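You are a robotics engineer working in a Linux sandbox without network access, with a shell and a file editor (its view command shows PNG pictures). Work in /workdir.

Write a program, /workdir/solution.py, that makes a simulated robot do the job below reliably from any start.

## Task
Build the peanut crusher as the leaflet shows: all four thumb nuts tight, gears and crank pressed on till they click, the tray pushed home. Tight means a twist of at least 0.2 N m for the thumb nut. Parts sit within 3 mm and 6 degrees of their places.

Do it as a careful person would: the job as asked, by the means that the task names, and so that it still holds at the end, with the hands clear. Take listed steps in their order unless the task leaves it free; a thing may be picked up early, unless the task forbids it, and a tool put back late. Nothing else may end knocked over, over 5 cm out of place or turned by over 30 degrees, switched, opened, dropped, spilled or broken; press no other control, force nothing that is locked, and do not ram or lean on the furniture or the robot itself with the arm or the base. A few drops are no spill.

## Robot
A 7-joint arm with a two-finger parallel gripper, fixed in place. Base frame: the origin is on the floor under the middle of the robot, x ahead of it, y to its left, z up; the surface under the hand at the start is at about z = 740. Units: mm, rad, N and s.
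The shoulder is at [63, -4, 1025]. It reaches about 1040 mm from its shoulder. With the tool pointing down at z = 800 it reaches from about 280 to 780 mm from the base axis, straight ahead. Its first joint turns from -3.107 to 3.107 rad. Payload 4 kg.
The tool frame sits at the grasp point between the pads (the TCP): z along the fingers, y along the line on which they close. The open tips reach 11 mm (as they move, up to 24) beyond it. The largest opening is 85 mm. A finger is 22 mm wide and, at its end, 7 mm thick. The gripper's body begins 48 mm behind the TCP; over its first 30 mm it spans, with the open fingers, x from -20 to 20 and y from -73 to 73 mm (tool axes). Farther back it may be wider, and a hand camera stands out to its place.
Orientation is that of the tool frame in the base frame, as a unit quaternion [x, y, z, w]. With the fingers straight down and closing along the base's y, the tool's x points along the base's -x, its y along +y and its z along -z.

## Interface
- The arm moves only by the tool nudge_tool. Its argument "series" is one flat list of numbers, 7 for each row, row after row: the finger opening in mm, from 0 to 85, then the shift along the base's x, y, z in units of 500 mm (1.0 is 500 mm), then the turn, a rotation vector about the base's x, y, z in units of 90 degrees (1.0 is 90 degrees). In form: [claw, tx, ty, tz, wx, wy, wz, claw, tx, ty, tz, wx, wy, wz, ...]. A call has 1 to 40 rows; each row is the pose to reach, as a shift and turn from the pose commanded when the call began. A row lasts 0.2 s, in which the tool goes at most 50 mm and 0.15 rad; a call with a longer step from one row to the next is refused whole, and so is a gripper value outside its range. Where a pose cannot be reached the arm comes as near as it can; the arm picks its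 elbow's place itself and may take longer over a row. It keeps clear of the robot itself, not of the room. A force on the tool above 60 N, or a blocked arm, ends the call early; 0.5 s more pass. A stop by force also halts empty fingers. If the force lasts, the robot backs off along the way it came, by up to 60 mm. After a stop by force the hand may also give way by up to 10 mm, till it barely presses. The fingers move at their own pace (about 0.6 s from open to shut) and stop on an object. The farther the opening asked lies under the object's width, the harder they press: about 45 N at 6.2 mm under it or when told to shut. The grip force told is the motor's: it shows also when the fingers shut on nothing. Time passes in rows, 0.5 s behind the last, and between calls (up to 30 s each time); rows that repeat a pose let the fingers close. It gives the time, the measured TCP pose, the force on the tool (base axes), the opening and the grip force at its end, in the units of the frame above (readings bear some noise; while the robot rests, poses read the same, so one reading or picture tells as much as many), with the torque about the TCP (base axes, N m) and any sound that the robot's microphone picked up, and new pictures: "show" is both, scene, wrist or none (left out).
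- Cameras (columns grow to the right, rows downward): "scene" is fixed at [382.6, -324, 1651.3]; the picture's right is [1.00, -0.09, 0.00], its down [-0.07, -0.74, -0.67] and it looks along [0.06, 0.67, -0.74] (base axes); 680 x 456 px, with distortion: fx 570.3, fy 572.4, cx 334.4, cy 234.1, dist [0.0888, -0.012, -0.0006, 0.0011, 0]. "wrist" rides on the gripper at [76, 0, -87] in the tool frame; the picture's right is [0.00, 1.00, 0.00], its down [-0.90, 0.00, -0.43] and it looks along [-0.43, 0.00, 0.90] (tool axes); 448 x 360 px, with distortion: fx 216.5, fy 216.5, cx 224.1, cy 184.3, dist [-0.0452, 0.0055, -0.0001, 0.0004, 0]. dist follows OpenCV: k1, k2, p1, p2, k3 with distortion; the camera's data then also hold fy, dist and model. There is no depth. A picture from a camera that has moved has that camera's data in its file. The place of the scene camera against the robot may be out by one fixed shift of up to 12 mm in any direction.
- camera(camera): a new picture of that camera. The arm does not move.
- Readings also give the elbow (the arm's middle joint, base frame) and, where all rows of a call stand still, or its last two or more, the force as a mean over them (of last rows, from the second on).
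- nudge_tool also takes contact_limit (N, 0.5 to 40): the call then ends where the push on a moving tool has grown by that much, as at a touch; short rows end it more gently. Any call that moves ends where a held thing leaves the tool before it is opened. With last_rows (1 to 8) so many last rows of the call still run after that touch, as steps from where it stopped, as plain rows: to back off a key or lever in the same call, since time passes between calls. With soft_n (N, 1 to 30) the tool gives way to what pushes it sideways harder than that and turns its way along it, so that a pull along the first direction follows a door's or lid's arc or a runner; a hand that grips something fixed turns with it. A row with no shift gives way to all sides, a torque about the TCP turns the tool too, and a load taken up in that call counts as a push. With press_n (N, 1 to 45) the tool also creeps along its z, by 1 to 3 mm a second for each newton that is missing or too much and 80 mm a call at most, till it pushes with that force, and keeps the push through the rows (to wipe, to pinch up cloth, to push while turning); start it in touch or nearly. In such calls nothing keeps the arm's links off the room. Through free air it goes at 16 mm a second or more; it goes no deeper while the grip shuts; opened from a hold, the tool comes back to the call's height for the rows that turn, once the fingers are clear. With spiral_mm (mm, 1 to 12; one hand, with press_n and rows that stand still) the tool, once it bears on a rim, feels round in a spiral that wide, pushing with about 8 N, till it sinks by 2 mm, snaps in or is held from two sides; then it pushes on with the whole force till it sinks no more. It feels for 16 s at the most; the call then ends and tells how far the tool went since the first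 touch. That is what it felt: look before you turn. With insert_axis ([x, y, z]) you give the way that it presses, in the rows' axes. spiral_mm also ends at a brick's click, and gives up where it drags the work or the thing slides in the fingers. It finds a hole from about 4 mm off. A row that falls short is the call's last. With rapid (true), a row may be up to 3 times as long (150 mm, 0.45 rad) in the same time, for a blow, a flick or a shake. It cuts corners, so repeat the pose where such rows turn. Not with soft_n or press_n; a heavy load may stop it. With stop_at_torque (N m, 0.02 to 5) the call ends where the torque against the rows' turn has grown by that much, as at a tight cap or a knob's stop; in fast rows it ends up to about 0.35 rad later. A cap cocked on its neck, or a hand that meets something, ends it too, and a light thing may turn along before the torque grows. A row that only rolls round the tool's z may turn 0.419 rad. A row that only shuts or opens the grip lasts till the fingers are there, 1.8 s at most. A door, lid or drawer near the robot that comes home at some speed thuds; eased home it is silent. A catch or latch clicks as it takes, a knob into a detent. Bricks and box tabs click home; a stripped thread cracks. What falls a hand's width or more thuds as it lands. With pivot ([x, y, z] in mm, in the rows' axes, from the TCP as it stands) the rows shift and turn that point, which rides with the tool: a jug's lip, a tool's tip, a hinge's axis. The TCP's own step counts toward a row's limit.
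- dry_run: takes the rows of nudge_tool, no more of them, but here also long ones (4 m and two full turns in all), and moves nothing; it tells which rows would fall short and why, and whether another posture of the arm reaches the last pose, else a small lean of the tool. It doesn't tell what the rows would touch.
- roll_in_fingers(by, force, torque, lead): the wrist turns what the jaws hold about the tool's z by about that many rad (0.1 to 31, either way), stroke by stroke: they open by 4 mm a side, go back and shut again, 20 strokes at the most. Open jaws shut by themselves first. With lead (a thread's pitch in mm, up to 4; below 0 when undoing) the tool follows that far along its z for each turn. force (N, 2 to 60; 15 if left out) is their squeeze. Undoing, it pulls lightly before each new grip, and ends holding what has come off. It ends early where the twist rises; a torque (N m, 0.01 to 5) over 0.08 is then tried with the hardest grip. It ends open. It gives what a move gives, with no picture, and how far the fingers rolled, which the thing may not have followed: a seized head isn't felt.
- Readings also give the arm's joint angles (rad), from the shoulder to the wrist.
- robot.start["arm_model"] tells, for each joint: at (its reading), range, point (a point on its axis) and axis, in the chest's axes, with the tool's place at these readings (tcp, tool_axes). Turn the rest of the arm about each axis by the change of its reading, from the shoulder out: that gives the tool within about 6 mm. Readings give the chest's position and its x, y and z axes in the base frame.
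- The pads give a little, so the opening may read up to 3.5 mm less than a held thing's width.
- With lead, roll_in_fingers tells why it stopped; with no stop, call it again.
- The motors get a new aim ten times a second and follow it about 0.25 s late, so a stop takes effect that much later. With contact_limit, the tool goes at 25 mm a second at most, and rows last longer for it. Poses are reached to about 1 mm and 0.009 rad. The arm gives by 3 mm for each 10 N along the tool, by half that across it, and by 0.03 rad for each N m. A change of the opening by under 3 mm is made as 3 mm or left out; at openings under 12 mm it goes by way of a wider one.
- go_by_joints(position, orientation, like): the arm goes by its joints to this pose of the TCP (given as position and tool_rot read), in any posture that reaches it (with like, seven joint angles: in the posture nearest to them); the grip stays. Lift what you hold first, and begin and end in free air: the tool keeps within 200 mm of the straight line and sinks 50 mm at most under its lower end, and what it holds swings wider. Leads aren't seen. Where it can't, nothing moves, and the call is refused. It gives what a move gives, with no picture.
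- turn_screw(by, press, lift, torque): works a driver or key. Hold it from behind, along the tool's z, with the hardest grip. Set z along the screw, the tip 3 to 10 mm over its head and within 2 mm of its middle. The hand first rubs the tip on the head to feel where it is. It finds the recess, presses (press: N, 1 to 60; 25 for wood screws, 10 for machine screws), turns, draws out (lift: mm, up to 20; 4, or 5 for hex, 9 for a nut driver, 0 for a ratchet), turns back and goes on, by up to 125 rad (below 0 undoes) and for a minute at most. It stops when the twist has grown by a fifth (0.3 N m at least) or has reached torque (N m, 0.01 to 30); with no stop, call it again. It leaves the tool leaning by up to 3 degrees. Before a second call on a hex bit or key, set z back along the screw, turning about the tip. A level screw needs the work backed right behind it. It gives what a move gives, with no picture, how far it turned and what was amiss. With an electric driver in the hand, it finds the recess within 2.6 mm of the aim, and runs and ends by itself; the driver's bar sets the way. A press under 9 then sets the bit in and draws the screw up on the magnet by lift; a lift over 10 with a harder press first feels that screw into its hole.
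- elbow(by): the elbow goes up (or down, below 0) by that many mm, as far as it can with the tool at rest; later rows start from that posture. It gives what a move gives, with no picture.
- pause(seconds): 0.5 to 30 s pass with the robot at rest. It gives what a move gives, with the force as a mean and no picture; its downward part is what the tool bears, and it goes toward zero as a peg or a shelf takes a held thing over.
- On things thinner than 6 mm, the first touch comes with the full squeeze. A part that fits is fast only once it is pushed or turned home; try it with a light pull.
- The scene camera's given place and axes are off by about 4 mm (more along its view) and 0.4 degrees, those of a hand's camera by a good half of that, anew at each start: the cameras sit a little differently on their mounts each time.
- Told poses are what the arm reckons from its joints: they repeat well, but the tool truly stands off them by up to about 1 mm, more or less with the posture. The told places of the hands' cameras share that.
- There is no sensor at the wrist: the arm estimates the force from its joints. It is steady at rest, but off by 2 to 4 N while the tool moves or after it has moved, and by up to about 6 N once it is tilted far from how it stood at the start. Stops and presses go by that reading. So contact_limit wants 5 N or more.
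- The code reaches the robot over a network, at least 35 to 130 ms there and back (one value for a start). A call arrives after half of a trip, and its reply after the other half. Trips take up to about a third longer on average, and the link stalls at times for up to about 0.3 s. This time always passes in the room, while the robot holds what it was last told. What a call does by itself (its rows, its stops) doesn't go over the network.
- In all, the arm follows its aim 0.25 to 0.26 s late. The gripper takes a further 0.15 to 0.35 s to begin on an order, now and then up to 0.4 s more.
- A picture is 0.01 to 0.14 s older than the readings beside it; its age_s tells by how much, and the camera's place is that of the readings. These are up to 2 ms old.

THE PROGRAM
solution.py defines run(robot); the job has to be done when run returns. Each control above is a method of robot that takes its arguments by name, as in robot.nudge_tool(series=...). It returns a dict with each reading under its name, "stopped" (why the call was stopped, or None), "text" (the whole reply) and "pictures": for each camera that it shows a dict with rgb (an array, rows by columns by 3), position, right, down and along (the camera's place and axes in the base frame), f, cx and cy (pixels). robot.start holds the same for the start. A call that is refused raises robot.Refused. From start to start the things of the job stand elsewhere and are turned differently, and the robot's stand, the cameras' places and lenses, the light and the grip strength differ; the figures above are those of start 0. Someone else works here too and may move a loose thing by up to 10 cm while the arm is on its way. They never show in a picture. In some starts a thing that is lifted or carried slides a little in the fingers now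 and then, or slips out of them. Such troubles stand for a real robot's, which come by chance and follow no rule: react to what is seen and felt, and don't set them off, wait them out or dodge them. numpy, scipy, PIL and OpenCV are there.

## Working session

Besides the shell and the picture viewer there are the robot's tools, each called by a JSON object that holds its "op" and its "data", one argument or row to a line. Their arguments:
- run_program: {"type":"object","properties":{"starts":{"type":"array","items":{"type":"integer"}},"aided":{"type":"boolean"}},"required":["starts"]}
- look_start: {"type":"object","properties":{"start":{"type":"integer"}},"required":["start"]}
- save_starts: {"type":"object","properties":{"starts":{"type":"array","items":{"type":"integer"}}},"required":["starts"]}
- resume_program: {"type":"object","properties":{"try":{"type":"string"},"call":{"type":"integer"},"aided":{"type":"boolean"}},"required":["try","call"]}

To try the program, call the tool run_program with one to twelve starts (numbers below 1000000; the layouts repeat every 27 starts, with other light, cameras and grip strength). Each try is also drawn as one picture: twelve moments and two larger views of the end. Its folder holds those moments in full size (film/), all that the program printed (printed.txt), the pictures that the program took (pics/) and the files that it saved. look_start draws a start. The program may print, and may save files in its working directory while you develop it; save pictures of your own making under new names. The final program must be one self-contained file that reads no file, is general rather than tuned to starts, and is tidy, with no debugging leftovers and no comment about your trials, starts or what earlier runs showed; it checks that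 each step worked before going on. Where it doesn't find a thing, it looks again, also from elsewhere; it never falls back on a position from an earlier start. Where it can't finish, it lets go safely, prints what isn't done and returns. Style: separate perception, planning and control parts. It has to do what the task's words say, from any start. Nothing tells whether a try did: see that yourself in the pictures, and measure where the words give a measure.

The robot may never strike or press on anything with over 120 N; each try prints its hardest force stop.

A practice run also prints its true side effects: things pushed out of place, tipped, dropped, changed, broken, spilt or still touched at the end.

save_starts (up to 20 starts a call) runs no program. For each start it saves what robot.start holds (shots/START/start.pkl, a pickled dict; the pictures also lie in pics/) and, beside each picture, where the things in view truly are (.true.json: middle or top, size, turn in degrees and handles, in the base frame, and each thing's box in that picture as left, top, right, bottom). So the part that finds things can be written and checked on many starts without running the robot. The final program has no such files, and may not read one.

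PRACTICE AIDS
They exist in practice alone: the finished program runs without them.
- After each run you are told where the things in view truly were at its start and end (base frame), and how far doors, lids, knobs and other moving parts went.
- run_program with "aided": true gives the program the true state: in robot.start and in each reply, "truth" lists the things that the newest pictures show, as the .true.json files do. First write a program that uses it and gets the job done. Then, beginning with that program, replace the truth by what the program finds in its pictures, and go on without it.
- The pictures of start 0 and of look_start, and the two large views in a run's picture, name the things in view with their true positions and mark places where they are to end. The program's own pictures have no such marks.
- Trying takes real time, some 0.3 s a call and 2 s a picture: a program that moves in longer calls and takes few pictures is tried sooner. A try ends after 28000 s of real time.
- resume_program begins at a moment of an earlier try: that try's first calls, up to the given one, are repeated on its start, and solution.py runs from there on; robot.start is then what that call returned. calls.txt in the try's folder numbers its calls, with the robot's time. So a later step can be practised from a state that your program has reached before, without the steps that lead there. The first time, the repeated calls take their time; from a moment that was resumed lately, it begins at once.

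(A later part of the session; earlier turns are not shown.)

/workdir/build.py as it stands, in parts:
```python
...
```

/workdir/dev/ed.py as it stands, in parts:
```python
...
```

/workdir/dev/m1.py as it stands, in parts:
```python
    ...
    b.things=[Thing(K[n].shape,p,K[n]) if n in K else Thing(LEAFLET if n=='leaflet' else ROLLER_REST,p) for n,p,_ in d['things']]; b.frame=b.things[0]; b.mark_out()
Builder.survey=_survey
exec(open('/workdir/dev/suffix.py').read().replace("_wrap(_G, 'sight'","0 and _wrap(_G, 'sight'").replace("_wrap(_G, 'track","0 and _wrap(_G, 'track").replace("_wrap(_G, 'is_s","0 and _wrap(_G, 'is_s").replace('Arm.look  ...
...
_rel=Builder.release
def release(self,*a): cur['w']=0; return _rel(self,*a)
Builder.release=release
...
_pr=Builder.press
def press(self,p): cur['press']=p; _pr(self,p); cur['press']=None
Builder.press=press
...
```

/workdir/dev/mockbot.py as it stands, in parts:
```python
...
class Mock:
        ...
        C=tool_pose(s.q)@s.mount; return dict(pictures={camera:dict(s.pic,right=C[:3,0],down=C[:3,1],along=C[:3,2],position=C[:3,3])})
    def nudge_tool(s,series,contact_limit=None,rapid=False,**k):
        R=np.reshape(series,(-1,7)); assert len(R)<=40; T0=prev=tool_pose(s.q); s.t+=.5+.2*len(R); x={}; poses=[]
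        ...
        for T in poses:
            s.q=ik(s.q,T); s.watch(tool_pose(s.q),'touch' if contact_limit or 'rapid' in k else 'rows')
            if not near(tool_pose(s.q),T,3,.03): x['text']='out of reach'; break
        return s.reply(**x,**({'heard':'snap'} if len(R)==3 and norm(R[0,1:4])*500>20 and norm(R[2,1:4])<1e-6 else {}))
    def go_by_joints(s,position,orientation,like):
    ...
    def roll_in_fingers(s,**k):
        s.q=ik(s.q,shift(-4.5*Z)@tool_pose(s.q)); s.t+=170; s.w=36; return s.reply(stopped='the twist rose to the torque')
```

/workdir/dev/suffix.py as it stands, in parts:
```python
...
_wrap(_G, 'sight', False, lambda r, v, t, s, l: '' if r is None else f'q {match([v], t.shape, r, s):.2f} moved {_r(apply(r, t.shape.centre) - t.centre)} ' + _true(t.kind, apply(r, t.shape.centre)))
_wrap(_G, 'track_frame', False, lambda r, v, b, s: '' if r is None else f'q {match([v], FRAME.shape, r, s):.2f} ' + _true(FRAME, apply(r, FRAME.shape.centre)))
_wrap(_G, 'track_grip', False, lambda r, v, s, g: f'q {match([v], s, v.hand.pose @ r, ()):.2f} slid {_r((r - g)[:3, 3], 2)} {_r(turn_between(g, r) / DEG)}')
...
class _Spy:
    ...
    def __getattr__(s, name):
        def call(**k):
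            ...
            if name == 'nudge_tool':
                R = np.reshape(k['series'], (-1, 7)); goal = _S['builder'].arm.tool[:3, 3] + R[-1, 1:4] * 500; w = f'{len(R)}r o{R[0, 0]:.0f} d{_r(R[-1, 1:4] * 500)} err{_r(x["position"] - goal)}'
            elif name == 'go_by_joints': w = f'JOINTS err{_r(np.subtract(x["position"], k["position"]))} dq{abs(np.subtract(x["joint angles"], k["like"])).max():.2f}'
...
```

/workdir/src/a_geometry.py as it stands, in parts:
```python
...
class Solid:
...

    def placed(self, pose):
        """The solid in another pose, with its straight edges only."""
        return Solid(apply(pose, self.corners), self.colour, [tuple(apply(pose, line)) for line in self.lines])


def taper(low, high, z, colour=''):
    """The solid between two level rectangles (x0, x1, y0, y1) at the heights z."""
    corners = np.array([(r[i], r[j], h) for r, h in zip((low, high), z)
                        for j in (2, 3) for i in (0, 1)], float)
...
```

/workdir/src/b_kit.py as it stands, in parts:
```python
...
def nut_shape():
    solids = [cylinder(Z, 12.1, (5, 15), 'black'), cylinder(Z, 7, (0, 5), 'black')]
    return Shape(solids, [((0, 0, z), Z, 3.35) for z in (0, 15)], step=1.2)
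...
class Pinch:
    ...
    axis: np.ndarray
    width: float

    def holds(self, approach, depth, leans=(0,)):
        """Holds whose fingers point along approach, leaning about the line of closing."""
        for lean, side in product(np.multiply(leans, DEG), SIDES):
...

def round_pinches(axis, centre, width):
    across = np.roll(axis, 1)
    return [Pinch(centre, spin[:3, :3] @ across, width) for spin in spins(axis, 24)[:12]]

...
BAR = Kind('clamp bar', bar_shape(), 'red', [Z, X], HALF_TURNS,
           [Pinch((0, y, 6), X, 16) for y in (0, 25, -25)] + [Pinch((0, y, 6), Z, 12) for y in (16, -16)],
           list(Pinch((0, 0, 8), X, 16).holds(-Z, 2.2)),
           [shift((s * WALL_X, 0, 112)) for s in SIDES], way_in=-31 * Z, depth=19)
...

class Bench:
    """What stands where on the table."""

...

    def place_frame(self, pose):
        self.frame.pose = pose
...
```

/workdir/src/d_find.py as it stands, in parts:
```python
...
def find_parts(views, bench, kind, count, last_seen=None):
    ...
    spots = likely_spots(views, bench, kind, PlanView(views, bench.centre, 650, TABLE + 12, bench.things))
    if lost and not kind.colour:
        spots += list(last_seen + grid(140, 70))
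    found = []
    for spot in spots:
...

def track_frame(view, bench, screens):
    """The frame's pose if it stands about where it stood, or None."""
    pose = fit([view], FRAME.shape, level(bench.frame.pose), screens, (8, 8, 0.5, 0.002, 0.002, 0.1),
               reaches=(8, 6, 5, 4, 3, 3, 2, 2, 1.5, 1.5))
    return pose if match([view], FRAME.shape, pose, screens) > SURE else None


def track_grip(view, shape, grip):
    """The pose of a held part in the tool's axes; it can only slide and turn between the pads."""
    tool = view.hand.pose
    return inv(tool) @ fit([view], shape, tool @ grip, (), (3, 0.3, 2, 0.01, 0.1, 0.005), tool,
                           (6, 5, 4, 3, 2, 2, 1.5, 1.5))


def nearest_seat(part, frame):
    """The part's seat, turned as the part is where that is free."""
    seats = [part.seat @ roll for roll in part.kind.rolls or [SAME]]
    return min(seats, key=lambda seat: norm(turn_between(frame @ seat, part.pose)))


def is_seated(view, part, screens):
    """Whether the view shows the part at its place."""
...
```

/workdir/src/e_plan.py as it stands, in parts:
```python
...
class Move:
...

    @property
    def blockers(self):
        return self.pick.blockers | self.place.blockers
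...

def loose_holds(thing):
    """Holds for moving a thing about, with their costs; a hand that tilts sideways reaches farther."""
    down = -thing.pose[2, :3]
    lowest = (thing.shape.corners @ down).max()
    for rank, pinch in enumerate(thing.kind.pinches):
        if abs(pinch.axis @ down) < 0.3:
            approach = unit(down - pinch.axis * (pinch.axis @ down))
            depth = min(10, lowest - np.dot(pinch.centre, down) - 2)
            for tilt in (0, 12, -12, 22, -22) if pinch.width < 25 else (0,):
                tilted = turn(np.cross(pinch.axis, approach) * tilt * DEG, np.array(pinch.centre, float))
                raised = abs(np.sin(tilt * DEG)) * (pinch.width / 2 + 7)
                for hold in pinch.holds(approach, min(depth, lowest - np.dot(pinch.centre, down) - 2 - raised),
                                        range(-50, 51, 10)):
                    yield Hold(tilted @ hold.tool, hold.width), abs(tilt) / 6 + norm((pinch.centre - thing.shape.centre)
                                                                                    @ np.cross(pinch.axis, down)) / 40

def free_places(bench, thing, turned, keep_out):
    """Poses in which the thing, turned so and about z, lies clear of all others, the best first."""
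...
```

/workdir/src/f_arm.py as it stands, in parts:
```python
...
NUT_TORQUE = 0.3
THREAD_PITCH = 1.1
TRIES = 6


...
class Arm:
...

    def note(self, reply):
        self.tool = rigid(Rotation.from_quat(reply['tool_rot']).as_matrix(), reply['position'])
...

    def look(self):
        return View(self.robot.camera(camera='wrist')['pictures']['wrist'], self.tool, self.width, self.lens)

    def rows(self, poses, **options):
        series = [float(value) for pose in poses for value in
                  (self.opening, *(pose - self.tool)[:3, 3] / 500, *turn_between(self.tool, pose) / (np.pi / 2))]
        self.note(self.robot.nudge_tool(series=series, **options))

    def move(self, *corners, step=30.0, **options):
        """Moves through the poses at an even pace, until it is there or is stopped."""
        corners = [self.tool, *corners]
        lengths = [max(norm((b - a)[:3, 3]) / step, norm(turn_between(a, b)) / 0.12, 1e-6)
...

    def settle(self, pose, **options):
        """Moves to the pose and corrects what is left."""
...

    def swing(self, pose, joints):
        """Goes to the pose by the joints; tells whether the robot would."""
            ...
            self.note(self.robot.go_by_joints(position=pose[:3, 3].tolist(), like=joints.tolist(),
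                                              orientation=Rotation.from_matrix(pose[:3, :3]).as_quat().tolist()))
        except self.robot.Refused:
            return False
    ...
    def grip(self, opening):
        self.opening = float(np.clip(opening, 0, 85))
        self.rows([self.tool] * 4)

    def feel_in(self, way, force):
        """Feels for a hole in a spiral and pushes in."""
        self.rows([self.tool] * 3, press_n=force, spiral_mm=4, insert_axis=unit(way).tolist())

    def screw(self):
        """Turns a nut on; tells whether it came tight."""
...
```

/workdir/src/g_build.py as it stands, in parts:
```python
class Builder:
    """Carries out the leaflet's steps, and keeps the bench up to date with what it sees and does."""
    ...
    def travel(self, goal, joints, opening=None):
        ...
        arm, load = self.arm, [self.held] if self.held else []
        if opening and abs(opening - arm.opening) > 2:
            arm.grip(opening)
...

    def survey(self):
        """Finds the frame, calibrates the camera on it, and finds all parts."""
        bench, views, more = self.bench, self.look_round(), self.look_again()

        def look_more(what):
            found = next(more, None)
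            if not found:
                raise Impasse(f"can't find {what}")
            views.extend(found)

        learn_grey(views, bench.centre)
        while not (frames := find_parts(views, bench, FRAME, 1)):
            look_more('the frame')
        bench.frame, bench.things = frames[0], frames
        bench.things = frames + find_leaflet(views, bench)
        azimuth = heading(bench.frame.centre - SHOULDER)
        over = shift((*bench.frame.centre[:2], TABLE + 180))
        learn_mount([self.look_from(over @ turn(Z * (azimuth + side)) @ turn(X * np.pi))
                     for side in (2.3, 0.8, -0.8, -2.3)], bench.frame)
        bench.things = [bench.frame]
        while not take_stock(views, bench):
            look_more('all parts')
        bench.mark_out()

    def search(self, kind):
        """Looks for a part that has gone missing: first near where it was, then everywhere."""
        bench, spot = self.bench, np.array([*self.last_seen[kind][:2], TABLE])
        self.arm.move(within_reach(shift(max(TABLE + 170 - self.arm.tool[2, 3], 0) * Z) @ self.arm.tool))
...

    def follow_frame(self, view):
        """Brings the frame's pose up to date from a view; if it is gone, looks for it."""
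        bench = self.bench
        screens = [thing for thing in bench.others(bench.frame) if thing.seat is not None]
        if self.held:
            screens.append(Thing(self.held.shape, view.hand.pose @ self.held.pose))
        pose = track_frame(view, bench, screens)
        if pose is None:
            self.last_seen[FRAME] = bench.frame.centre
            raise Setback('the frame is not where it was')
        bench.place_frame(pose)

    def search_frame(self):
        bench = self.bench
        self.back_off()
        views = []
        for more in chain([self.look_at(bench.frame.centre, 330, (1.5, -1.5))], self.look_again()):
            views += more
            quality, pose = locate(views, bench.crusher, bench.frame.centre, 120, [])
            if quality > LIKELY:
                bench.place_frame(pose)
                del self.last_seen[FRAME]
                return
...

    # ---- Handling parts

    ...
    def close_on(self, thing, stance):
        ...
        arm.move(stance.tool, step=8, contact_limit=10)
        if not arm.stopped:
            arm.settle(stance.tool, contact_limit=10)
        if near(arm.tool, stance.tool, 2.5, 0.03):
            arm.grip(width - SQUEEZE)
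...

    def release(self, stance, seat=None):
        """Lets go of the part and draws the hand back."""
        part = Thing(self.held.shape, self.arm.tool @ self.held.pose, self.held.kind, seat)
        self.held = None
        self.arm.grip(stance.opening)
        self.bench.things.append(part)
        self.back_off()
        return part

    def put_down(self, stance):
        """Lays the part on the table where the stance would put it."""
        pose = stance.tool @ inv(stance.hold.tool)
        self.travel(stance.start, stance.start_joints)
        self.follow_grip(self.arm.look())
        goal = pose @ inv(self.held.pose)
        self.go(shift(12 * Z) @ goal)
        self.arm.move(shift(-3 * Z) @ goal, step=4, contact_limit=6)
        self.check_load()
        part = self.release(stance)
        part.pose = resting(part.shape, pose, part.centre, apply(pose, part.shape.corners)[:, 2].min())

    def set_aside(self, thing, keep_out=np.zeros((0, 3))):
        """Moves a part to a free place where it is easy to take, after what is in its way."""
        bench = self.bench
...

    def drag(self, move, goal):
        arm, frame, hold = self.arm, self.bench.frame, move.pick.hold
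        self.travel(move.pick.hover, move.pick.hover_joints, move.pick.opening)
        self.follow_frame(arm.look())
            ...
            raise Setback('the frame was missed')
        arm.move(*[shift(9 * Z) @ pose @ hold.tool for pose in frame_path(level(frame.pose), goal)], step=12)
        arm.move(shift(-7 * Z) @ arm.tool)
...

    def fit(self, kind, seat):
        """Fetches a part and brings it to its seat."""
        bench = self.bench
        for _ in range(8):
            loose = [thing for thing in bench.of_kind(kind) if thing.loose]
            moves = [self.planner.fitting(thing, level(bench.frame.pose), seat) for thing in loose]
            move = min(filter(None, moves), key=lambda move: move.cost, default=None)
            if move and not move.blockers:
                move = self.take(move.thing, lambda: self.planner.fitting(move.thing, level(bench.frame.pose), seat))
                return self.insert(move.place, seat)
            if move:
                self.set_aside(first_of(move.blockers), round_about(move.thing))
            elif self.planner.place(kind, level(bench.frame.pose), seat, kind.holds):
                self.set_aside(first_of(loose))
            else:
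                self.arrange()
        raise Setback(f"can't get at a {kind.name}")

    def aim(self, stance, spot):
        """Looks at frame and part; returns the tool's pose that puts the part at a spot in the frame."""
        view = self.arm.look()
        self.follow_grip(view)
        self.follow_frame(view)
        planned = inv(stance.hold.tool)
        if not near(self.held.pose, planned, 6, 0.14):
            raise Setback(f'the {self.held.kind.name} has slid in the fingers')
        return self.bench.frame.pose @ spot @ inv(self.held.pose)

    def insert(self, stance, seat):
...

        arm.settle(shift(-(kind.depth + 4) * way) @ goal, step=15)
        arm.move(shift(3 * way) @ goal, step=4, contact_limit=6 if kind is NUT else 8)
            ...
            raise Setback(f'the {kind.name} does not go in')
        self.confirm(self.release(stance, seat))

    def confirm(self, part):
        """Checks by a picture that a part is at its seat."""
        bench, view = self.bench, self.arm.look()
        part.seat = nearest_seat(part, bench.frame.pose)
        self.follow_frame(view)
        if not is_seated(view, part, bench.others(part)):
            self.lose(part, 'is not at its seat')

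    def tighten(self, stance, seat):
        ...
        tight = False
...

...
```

```bash
cd /workdir/dev && python3 - <<'E'
from ed import *
# geometry: placed solids keep their round edges
cut('    def placed(self, pose):','def taper','''    def placed(self, pose):
        """The solid in another pose, which has to take the axis of a round one to X, Y or Z."""
        rings = [(apply(pose, centre), abs(pose[:3, :3] @ axis).round(), radius) for centre, axis, radius in self.rings]
        barrel = self.barrel and (*apply(pose, self.barrel[:2]), self.barrel[2])
        return Solid(apply(pose, self.corners), self.colour, [apply(pose, line) for line in self.lines], rings, barrel)


''')
sub("cylinder(Z, 12.1, (5, 15), 'black')","cylinder(Z, 12.3, (5, 15), 'black')")
sub('''    width: float

    def holds(self, approach''','''    width: float
    depth: float = 10    # how far the fingertips may go past the middle

    def holds(self, approach''')
sub('''def round_pinches(axis, centre, width):
    across = np.roll(axis, 1)
    return [Pinch(centre, spin[:3, :3] @ across, width) for spin in spins(axis, 24)[:12]]''','''def round_pinches(axis, centre, width, depth=10):
    across = np.roll(axis, 1)
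    return [Pinch(centre, spin[:3, :3] @ across, width, depth) for spin in spins(axis, 24)[:12]]''')
sub('''[Pinch((0, y, 6), Z, 12) for y in (16, -16)],''','''[Pinch((0, y, 6), Z, 12) for y in (16, -16)]
           + round_pinches(Z, (0, 0, 17), 6, depth=4),''')
cut('    @property\n    def crusher(self):','    def place_frame','''    def at_seat(self, kind, seat):
        return next((part for part in self.of_kind(kind) if not part.loose and near(part.seat, seat, 1, 4)), None)

    @property
    def crusher(self):
        return crusher_shape(*(thing for thing in self.things if thing.seat is not None))

''')
sub('''class Bench:
    """What stands''','''@lru_cache(4)
def crusher_shape(*parts):
    """The shape of the frame with these parts fitted."""
    return Shape(FRAME.shape.solids + [solid.placed(part.seat) for part in parts for solid in part.shape.solids], step=3)


class Bench:
    """What stands''')
# perception
cut('def track_frame','def track_grip','''def track_frame(view, bench, screens):
    """The frame's pose if it stands near where it stood, or None."""
    shape, offsets = bench.crusher, grid(24, 2)

    def fitted(pose):
        pose = fit([view], shape, pose, screens, (8, 8, 0.5, 0.002, 0.002, 0.1), reaches=(6, 5, 4, 3, 3, 2, 2, 1.5, 1.5))
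        return edge_match([view], shape, pose, screens)[0], pose

    found = [fitted(level(bench.frame.pose))]
    if found[0][0] < 0.56:
        for yaw in np.arange(-12, 13, 2) * DEG:
            pose = level(bench.frame.pose) @ turn(Z * yaw)
            found.append(fitted(shift(offsets[edge_match([view], shape, pose, screens, offsets).argmax()]) @ pose))
    quality, pose = best_first(found)[0]
    return pose if quality > SURE else None


''')
sub('''    if lost and not kind.colour:
        spots += list(last_seen + grid(140, 70))
''','''    if lost:
        spots += [] if kind.colour else list(last_seen + grid(140, 70))
        spots = [spot for spot in spots if within(bench.top - (0, 0, 200), spot)]
''')
# planning
cut('def loose_holds','def free_places','''def loose_holds(thing):
    """Holds for moving a thing about, with their costs; a hand that leans reaches farther."""
    down = -thing.pose[2, :3]
    lowest = (thing.shape.corners @ down).max()
    for pinch in thing.kind.pinches:
        if abs(pinch.axis @ down) < 0.3:
            approach = unit(down - pinch.axis * (pinch.axis @ down))
            depth = min(pinch.depth, lowest - np.dot(pinch.centre, down) - 2)
            off_centre = abs((pinch.centre - thing.shape.centre) @ np.cross(pinch.axis, down))
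            for hold in pinch.holds(approach, depth, range(-50, 51, 10)):
                yield hold, off_centre / 40 + 4 * abs(pinch.axis @ down) + (10 - pinch.depth) / 4


''')
# arm
cut('    def note(self, reply):','    def look(self)','''    def note(self, reply, aim=None):
        """Takes the readings; self.aim is the pose that the robot counts the next rows from."""
        self.tool = rigid(Rotation.from_quat(reply['tool_rot']).as_matrix(), reply['position'])
        self.joints, self.width = np.array(reply['joint angles']), reply['gripper_width']
        self.stopped = reply.get('stopped') or ''
        self.clicks += any(sound in str(reply.get('heard')) for sound in ('snap', 'click'))
        arrived = aim is not None and not self.stopped and near(self.tool, aim, 1.5, 0.02)
        self.aim = blend(aim, self.tool, 0.2) if arrived else self.tool

''')
cut('    def rows(self','    def move(self','''    def rows(self, poses, **options):
        series = [float(value) for pose in poses for value in
                  (self.opening, *(pose - self.aim)[:3, 3] / 500, *turn_between(self.aim, pose) / (np.pi / 2))]
        self.note(self.robot.nudge_tool(series=series, **options), poses[-1])

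''')
sub("corners = [self.tool, *corners]","corners = [self.aim, *corners]")
cut('    def settle(self','    def swing(self','''    def haul(self, pose):
        """Moves against a load, which keeps the tool off its aim."""
        self.move(pose, step=12)
        if not self.stopped and near(self.tool, pose, 15, 0.1):
            self.aim = pose

''')
sub('''.as_quat().tolist()))
''','''.as_quat().tolist()), pose)
''')
sub("self.rows([self.tool] * 4)","self.rows([self.aim] * 4)")
sub("self.rows([self.tool] * 3, press_n","self.rows([self.aim] * 3, press_n")
cut('    def screw(self):','class Builder','''    def screw(self, angle):
        """Turns a nut by up to an angle; tells how far, and whether it came tight."""
        reply = self.robot.roll_in_fingers(by=angle, lead=np.sign(angle) * THREAD_PITCH, torque=NUT_TORQUE)
        self.note(reply)
        self.opening = self.width
        return abs(reply['fingers rolled']), 'torque' in self.stopped


''')
sub("THREAD_PITCH = 1.1\n","THREAD_PITCH = 1.1\nTHREAD_TURN = 38.0   # how far a nut turns from the stud's end to the bar\n")
# builder
sub("        if opening and abs(opening - arm.opening) > 2:","        if opening and not load and abs(opening - arm.opening) > 2:")
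cut('    def survey(self):','    def search(self, kind)','''    def survey(self):
        """Finds the frame, calibrates the camera on it, and finds all parts."""
        bench, views, more = self.bench, self.look_round(), self.look_again()

        def look_more(what):
            found = next(more, None)
            if not found:
                raise Impasse(f"can't find {what}")
            views.extend(found)

        learn_grey(views, bench.centre)
        bench.things = []
        while not (frames := find_parts(views, bench, FRAME, 1)):
            look_more('the frame')
        bench.frame, bench.things = frames[0], frames
        bench.things = frames + find_leaflet(views, bench)
        over = shift((*bench.frame.centre[:2], TABLE + 180)) @ turn(Z * heading(bench.frame.centre - SHOULDER))
        if not learn_mount([self.look_from(over @ turn(Z * side) @ turn(X * np.pi))
                            for side in (2.3, 0.8, -0.8, -2.3)], bench.frame):
            self.arm.lens.mount = SAME
            raise Setback('the views of the frame do not agree')
        bench.things = [bench.frame]
        while not take_stock(views, bench):
            look_more('all parts')
        bench.mark_out()

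''')
cut('    def follow_frame(self','    # ---- Handling parts','''    def follow_frame(self, view):
        """Brings the frame's pose up to date from a view."""
        screens = [Thing(self.held.shape, view.hand.pose @ self.held.pose)] if self.held else []
        pose = track_frame(view, self.bench, screens)
        if pose is None:
            self.last_seen[FRAME] = self.bench.frame.centre
            raise Setback('the frame is not where it was')
        self.bench.place_frame(pose)

    def search_frame(self):
        bench, views = self.bench, []
        self.back_off()
        for more in chain([self.look_at(bench.frame.centre, 330, (1.5, -1.5))], self.look_again()):
            views += more
            quality, pose = locate(views, bench.crusher, bench.frame.centre, 120, [])
            if quality > LIKELY:
                bench.place_frame(pose)
                del self.last_seen[FRAME]
                return
        raise Impasse("can't find the frame")

''')
sub('''        if not arm.stopped:
            arm.settle(stance.tool, contact_limit=10)
''','')
cut('    def release(self','    def set_aside','''    def release(self, stance, seat=None):
        """Lets go of the part and draws the hand back."""
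        part = Thing(self.held.shape, self.arm.tool @ self.held.pose, self.held.kind)
        if seat is not None:
            part.seat = nearest_seat(part, self.bench.frame.pose, seat)
        self.held = None
        self.arm.grip(stance.opening)
        self.bench.things.append(part)
        self.back_off()
        return part

    def put_down(self, stance):
        """Lays the part on the table where the stance would put it."""
        pose = stance.tool @ inv(stance.hold.tool)
        self.travel(stance.start, stance.start_joints)
        self.follow_grip(self.arm.look())
        goal = pose @ inv(self.held.pose)
        self.arm.move(shift(-DOWN) @ goal, shift(-4 * Z) @ goal, step=5, contact_limit=6)
        self.check_load()
        part = self.release(stance)
        part.pose = resting(part.shape, pose, part.centre, apply(pose, part.shape.corners)[:, 2].min())

''')
cut('def nearest_seat','def is_seated','''def nearest_seat(part, frame, seat):
    """The seat, turned as the part is where that is free."""
    seats = [seat @ roll for roll in part.kind.rolls or [SAME]]
    return min(seats, key=lambda seat: norm(turn_between(frame @ seat, part.pose)))


''')
cut('''        arm.move(*[shift(9 * Z) @ pose @ hold.tool for pose''','    def fit(self','''        lag = 0
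        for pose in frame_path(level(frame.pose), goal)[1:] + [goal] * 2:
            tool = shift(9 * Z) @ pose @ hold.tool
            arm.haul(turn(Z * lag, tool[:3, 3]) @ tool)
            lag = np.sign(turn_between(arm.tool, arm.aim)[2]) * np.clip((arm.width - hold.width) / 25, 0, 0.45)
        arm.haul(shift(-8 * Z) @ arm.aim)
        arm.grip(move.place.opening + 6)
        self.bench.place_frame(level(turn(-Z * lag, arm.tool[:3, 3]) @ arm.tool @ inv(hold.tool)))
        self.back_off()
        self.follow_frame(arm.look())

''')
sub('''    def drag(self, move, goal):
''','''    def drag(self, move, goal):
        """Slides the frame by a wall. The wall twists the pads apart, so the hand leads by what their width tells."""
''')
cut('    def fit(self, kind','    def aim(self','''    def fit(self, kind, seat):
        """Brings a part to its seat, unless one is there, and checks it."""
        if not self.bench.at_seat(kind, seat):
            self.insert(self.fetch(kind, seat), seat)
        self.confirm(self.bench.at_seat(kind, seat))

    def fetch(self, kind, seat):
        """Picks up a part for a seat, after clearing the way; returns the stance at the seat."""
        bench = self.bench

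        def plan(thing):
            return self.planner.fitting(thing, level(bench.frame.pose), seat)

        for _ in range(8):
            loose = [thing for thing in bench.of_kind(kind) if thing.loose]
            move = min(filter(None, map(plan, loose)), key=lambda move: move.cost, default=None)
            if move and not move.blockers:
                return self.take(move.thing, lambda: plan(move.thing)).place
            if move:
                self.set_aside(first_of(move.blockers), round_about(move.thing))
            elif self.planner.place(kind, level(bench.frame.pose), seat, kind.holds):
                self.set_aside(first_of(loose))
            else:
                self.arrange()
        raise Setback(f"can't get at a {kind.name}")

''')
sub("arm.settle(shift(-(kind.depth + 4) * way) @ goal, step=15)","arm.move(shift(-(kind.depth + 4) * way) @ goal, step=15)")
sub("        self.confirm(self.release(stance, seat))\n","        self.release(stance, seat)\n")
cut('    def confirm(self','    def press(self','''    def confirm(self, part):
        """Checks that a part shows at its seat, from where the hand is or else from above."""
        for side in (None, 1.2, -1.2):
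            for view in [self.arm.look()] if side is None else self.look_at(part.centre, 200, [side]):
                if view.shows(part.centre[None])[0]:
                    self.follow_frame(view)
                    if is_seated(view, part, self.bench.others(part)):
                        return
        self.lose(part, 'is not at its seat')

    def tighten(self, stance, seat):
        """Turns the nut down its stud; one that binds too early is backed off and started again."""
        turned = 0
        for _ in range(10):
            angle, tight = self.arm.screw(31)
            turned += angle
            if tight and turned < 0.75 * THREAD_TURN:
                self.arm.screw(-min(turned, 6.0))
                turned, tight = max(turned - 6, 0), False
            if tight or turned > 2 * THREAD_TURN or angle == 0:
                break
        nut = self.release(stance, seat)
        if not tight:
            self.lose(nut, 'did not take on its stud')

''')
sub("arm.settle(shift(-8 * inward) @ frame.pose @ spot)","arm.move(shift(-8 * inward) @ frame.pose @ spot)")
sub("            touch = arm.tool\n            arm.move(shift(-14 * inward) @ touch)\n            back = arm.tool\n","            touch = arm.tool\n            back = shift(-14 * inward) @ touch\n            arm.move(back)\n")
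E
sed -i "s/goal = _S\['builder'\].arm.tool\[:3, 3\] + R/goal = _S['builder'].arm.aim[:3, 3] + R/; s/f'q {match(\[v\], FRAME.shape, r, s):.2f} '/f'q {edge_match([v], b.crusher, r, s)[0]:.2f} '/" suffix.py
sed -i "s/return s.reply(stopped='the twist rose to the torque')/return s.reply(stopped='the twist rose to the torque',**{'fingers rolled':38})/" mockbot.py
sed -i "s/^Builder.survey=_survey/Builder.survey=_survey; Builder.confirm=lambda s,p:None/" m1.py
cat > mkbench.py <<'E'
"""mkbench.py RUN : benches from the first view after the survey"""
import sys,glob,pickle
for d in sorted(glob.glob(f'/workdir/runs/{int(sys.argv[1]):03d}_*')):
    s=int(d.split('start')[1])
    for f in sorted(glob.glob(d+'/v*.pkl')):
        v=pickle.load(open(f,'rb'))
        if len(v['things'])>=19:
            pickle.dump(dict(centre=v['centre'],things=v['things']),open(f'/workdir/benches/{s%27}.pkl','wb')); print(s%27,len(v['things']),end='; '); break
E
python3 mkbench.py 24; cd .. && python3 build.py && cd dev && (timeout 550 python3 m1.py 9 | tail -3 &  timeout 550 python3 m1.py 7 | tail -3; wait)
```

```text
5 20; 6 20; 7 20; 8 20; 9 20; 1992 lines
AttributeError: 'Arm' object has no attribute 'settle'

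7 t 6 calls 5 cpu 25 aside 1 drag 0 refused 0 short 0 {}
AttributeError: 'Arm' object has no attribute 'settle'

9 t 9 calls 6 cpu 29 aside 0 drag 1 refused 0 short 0 {}Traceback (most recent call last):
  File "<stdin>", line 112, in <module>
  File "/workdir/dev/ed.py", line 8, in cut
    assert len(F)==1,(F,a); s=open(F[0]).read(); i=s.index(a); j=s.index(b,i+1) if b else len(s); open(F[0],'w').write(s[:i]+new+s[j:])
                                                                 ~~~~~~~^^^^^^^
ValueError: substring not found
```

```bash
cd /workdir/dev && tail -8 ../src/f_arm.py && python3 - <<'E'
from ed import *
cut('    def screw(self):',None,'''    def screw(self, angle):
        """Turns a nut by up to an angle; tells how far, and whether it came tight."""
        reply = self.robot.roll_in_fingers(by=angle, lead=float(np.sign(angle)) * THREAD_PITCH, torque=NUT_TORQUE)
        self.note(reply)
        self.opening = self.width
        return abs(reply['fingers rolled']), 'torque' in self.stopped


''')
sub("THREAD_PITCH = 1.1\n","THREAD_PITCH = 1.1\nTHREAD_TURN = 38.0   # how far a nut turns from the stud's end to the bar\n")
# builder
sub("        if opening and abs(opening - arm.opening) > 2:","        if opening and not load and abs(opening - arm.opening) > 2:")
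cut('    def survey(self):','    def search(self, kind)','''    def survey(self):
        """Finds the frame, calibrates the camera on it, and finds all parts."""
        bench, views, more = self.bench, self.look_round(), self.look_again()

        def look_more(what):
            found = next(more, None)
            if not found:
                raise Impasse(f"can't find {what}")
            views.extend(found)

        learn_grey(views, bench.centre)
        bench.things = []
        while not (frames := find_parts(views, bench, FRAME, 1)):
            look_more('the frame')
        bench.frame, bench.things = frames[0], frames
        bench.things = frames + find_leaflet(views, bench)
        over = shift((*bench.frame.centre[:2], TABLE + 180)) @ turn(Z * heading(bench.frame.centre - SHOULDER))
        if not learn_mount([self.look_from(over @ turn(Z * side) @ turn(X * np.pi))
                            for side in (2.3, 0.8, -0.8, -2.3)], bench.frame):
            self.arm.lens.mount = SAME
            raise Setback('the views of the frame do not agree')
        bench.things = [bench.frame]
        while not take_stock(views, bench):
            look_more('all parts')
        bench.mark_out()

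''')
cut('    def follow_frame(self','    # ---- Handling parts','''    def follow_frame(self, view):
        """Brings the frame's pose up to date from a view."""
        screens = [Thing(self.held.shape, view.hand.pose @ self.held.pose)] if self.held else []
        pose = track_frame(view, self.bench, screens)
        if pose is None:
            self.last_seen[FRAME] = self.bench.frame.centre
            raise Setback('the frame is not where it was')
        self.bench.place_frame(pose)

    def search_frame(self):
        bench, views = self.bench, []
        self.back_off()
        for more in chain([self.look_at(bench.frame.centre, 330, (1.5, -1.5))], self.look_again()):
            views += more
            quality, pose = locate(views, bench.crusher, bench.frame.centre, 120, [])
            if quality > LIKELY:
                bench.place_frame(pose)
                del self.last_seen[FRAME]
                return
        raise Impasse("can't find the frame")

''')
sub('''        if not arm.stopped:
            arm.settle(stance.tool, contact_limit=10)
''','')
cut('    def release(self','    def set_aside','''    def release(self, stance, seat=None):
        """Lets go of the part and draws the hand back."""
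        part = Thing(self.held.shape, self.arm.tool @ self.held.pose, self.held.kind)
        if seat is not None:
            part.seat = nearest_seat(part, self.bench.frame.pose, seat)
        self.held = None
        self.arm.grip(stance.opening)
        self.bench.things.append(part)
        self.back_off()
        return part

    def put_down(self, stance):
        """Lays the part on the table where the stance would put it."""
        pose = stance.tool @ inv(stance.hold.tool)
        self.travel(stance.start, stance.start_joints)
        self.follow_grip(self.arm.look())
        goal = pose @ inv(self.held.pose)
        self.arm.move(shift(-DOWN) @ goal, shift(-4 * Z) @ goal, step=5, contact_limit=6)
        self.check_load()
        part = self.release(stance)
        part.pose = resting(part.shape, pose, part.centre, apply(pose, part.shape.corners)[:, 2].min())

''')
cut('def nearest_seat','def is_seated','''def nearest_seat(part, frame, seat):
    """The seat, turned as the part is where that is free."""
    seats = [seat @ roll for roll in part.kind.rolls or [SAME]]
    return min(seats, key=lambda seat: norm(turn_between(frame @ seat, part.pose)))


''')
cut('''        arm.move(*[shift(9 * Z) @ pose @ hold.tool for pose''','    def fit(self','''        lag = 0
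        for pose in frame_path(level(frame.pose), goal)[1:] + [goal] * 2:
            tool = shift(9 * Z) @ pose @ hold.tool
            arm.haul(turn(Z * lag, tool[:3, 3]) @ tool)
            lag = np.sign(turn_between(arm.tool, arm.aim)[2]) * np.clip((arm.width - hold.width) / 25, 0, 0.45)
        arm.haul(shift(-8 * Z) @ arm.aim)
        arm.grip(move.place.opening + 6)
        self.bench.place_frame(level(turn(-Z * lag, arm.tool[:3, 3]) @ arm.tool @ inv(hold.tool)))
        self.back_off()
        self.follow_frame(arm.look())

''')
sub('''    def drag(self, move, goal):
''','''    def drag(self, move, goal):
        """Slides the frame by a wall. The wall twists the pads apart, so the hand leads by what their width tells."""
''')
cut('    def fit(self, kind','    def aim(self','''    def fit(self, kind, seat):
        """Brings a part to its seat, unless one is there, and checks it."""
        if not self.bench.at_seat(kind, seat):
            self.insert(self.fetch(kind, seat), seat)
        self.confirm(self.bench.at_seat(kind, seat))

    def fetch(self, kind, seat):
        """Picks up a part for a seat, after clearing the way; returns the stance at the seat."""
        bench = self.bench

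        def plan(thing):
            return self.planner.fitting(thing, level(bench.frame.pose), seat)

        for _ in range(8):
            loose = [thing for thing in bench.of_kind(kind) if thing.loose]
            move = min(filter(None, map(plan, loose)), key=lambda move: move.cost, default=None)
            if move and not move.blockers:
                return self.take(move.thing, lambda: plan(move.thing)).place
            if move:
                self.set_aside(first_of(move.blockers), round_about(move.thing))
            elif self.planner.place(kind, level(bench.frame.pose), seat, kind.holds):
                self.set_aside(first_of(loose))
            else:
                self.arrange()
        raise Setback(f"can't get at a {kind.name}")

''')
sub("arm.settle(shift(-(kind.depth + 4) * way) @ goal, step=15)","arm.move(shift(-(kind.depth + 4) * way) @ goal, step=15)")
sub("        self.confirm(self.release(stance, seat))\n","        self.release(stance, seat)\n")
cut('    def confirm(self','    def press(self','''    def confirm(self, part):
        """Checks that a part shows at its seat, from where the hand is or else from above."""
        for side in (None, 1.2, -1.2):
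            for view in [self.arm.look()] if side is None else self.look_at(part.centre, 200, [side]):
                if view.shows(part.centre[None])[0]:
                    self.follow_frame(view)
                    if is_seated(view, part, self.bench.others(part)):
                        return
        self.lose(part, 'is not at its seat')

    def tighten(self, stance, seat):
        """Turns the nut down its stud; one that binds too early is backed off and started again."""
        turned = 0
        for _ in range(10):
            angle, tight = self.arm.screw(31)
            turned += angle
            if tight and turned < 0.75 * THREAD_TURN:
                self.arm.screw(-min(turned + 0.1, 6.0))
                turned, tight = max(turned - 6, 0), False
            if tight or turned > 2 * THREAD_TURN or angle == 0:
                break
        nut = self.release(stance, seat)
        if not tight:
            self.lose(nut, 'did not take on its stud')

''')
sub("arm.settle(shift(-8 * inward) @ frame.pose @ spot)","arm.move(shift(-8 * inward) @ frame.pose @ spot)")
sub("            touch = arm.tool\n            arm.move(shift(-14 * inward) @ touch)\n            back = arm.tool\n","            touch = arm.tool\n            back = shift(-14 * inward) @ touch\n            arm.move(back)\n")
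E
cd .. && python3 build.py && cd dev && (timeout 550 python3 m1.py 9 | tail -3 &  timeout 550 python3 m1.py 7 | tail -3; wait)
```

```text
    def screw(self):
        """Turns a nut on; tells whether it came tight."""
        self.note(self.robot.roll_in_fingers(by=31, lead=THREAD_PITCH, torque=NUT_TORQUE))
        self.opening = self.width
        return 'torque' in self.stopped


2009 lines
Trying again: the small white gear does not click.
Stopped: a step failed again and again. Not fitted: small white gear, large blue gear, crank, hopper, catch tray.
9 t 1243 calls 515 cpu 41 aside 3 drag 1 refused 0 short 0 {('rows', 'short black roller'): 4, ('rows', 'frame'): 26, ('rows', 'bearing block'): 30, ('rows', 'clamp bar'): 30, ('rows', 'long silver roller'): 30}
Trying again: the small white gear does not click.
Stopped: a step failed again and again. Not fitted: small white gear, large blue gear, crank, hopper, catch tray.
7 t 1202 calls 490 cpu 50 aside 1 drag 1 refused 0 short 0 {('rows', 'short black roller'): 4, ('rows', 'frame'): 29, ('rows', 'long silver roller'): 30, ('rows', 'bearing block'): 30, ('rows', 'clamp bar'): 30}
```

```bash
cd /workdir/dev && sed -i "s/if len(R)==3 and norm(R\[0,1:4\])\*500>20 and norm(R\[2,1:4\])<1e-6 else/if rapid is not None else/; s/contact_limit=None,rapid=False/contact_limit=None,rapid=None/; s/contact_limit or 'rapid' in k else/contact_limit or rapid is not None else/" mockbot.py && (timeout 550 python3 m1.py 9 | tail -2 &  timeout 550 python3 m1.py 7 | tail -2; wait)
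```

```text
The peanut crusher is built.
9 t 1184 calls 398 cpu 44 aside 4 drag 1 refused 0 short 0 {('rows', 'short black roller'): 4}
The peanut crusher is built.
7 t 1144 calls 377 cpu 51 aside 2 drag 1 refused 0 short 0 {('rows', 'short black roller'): 4}
```

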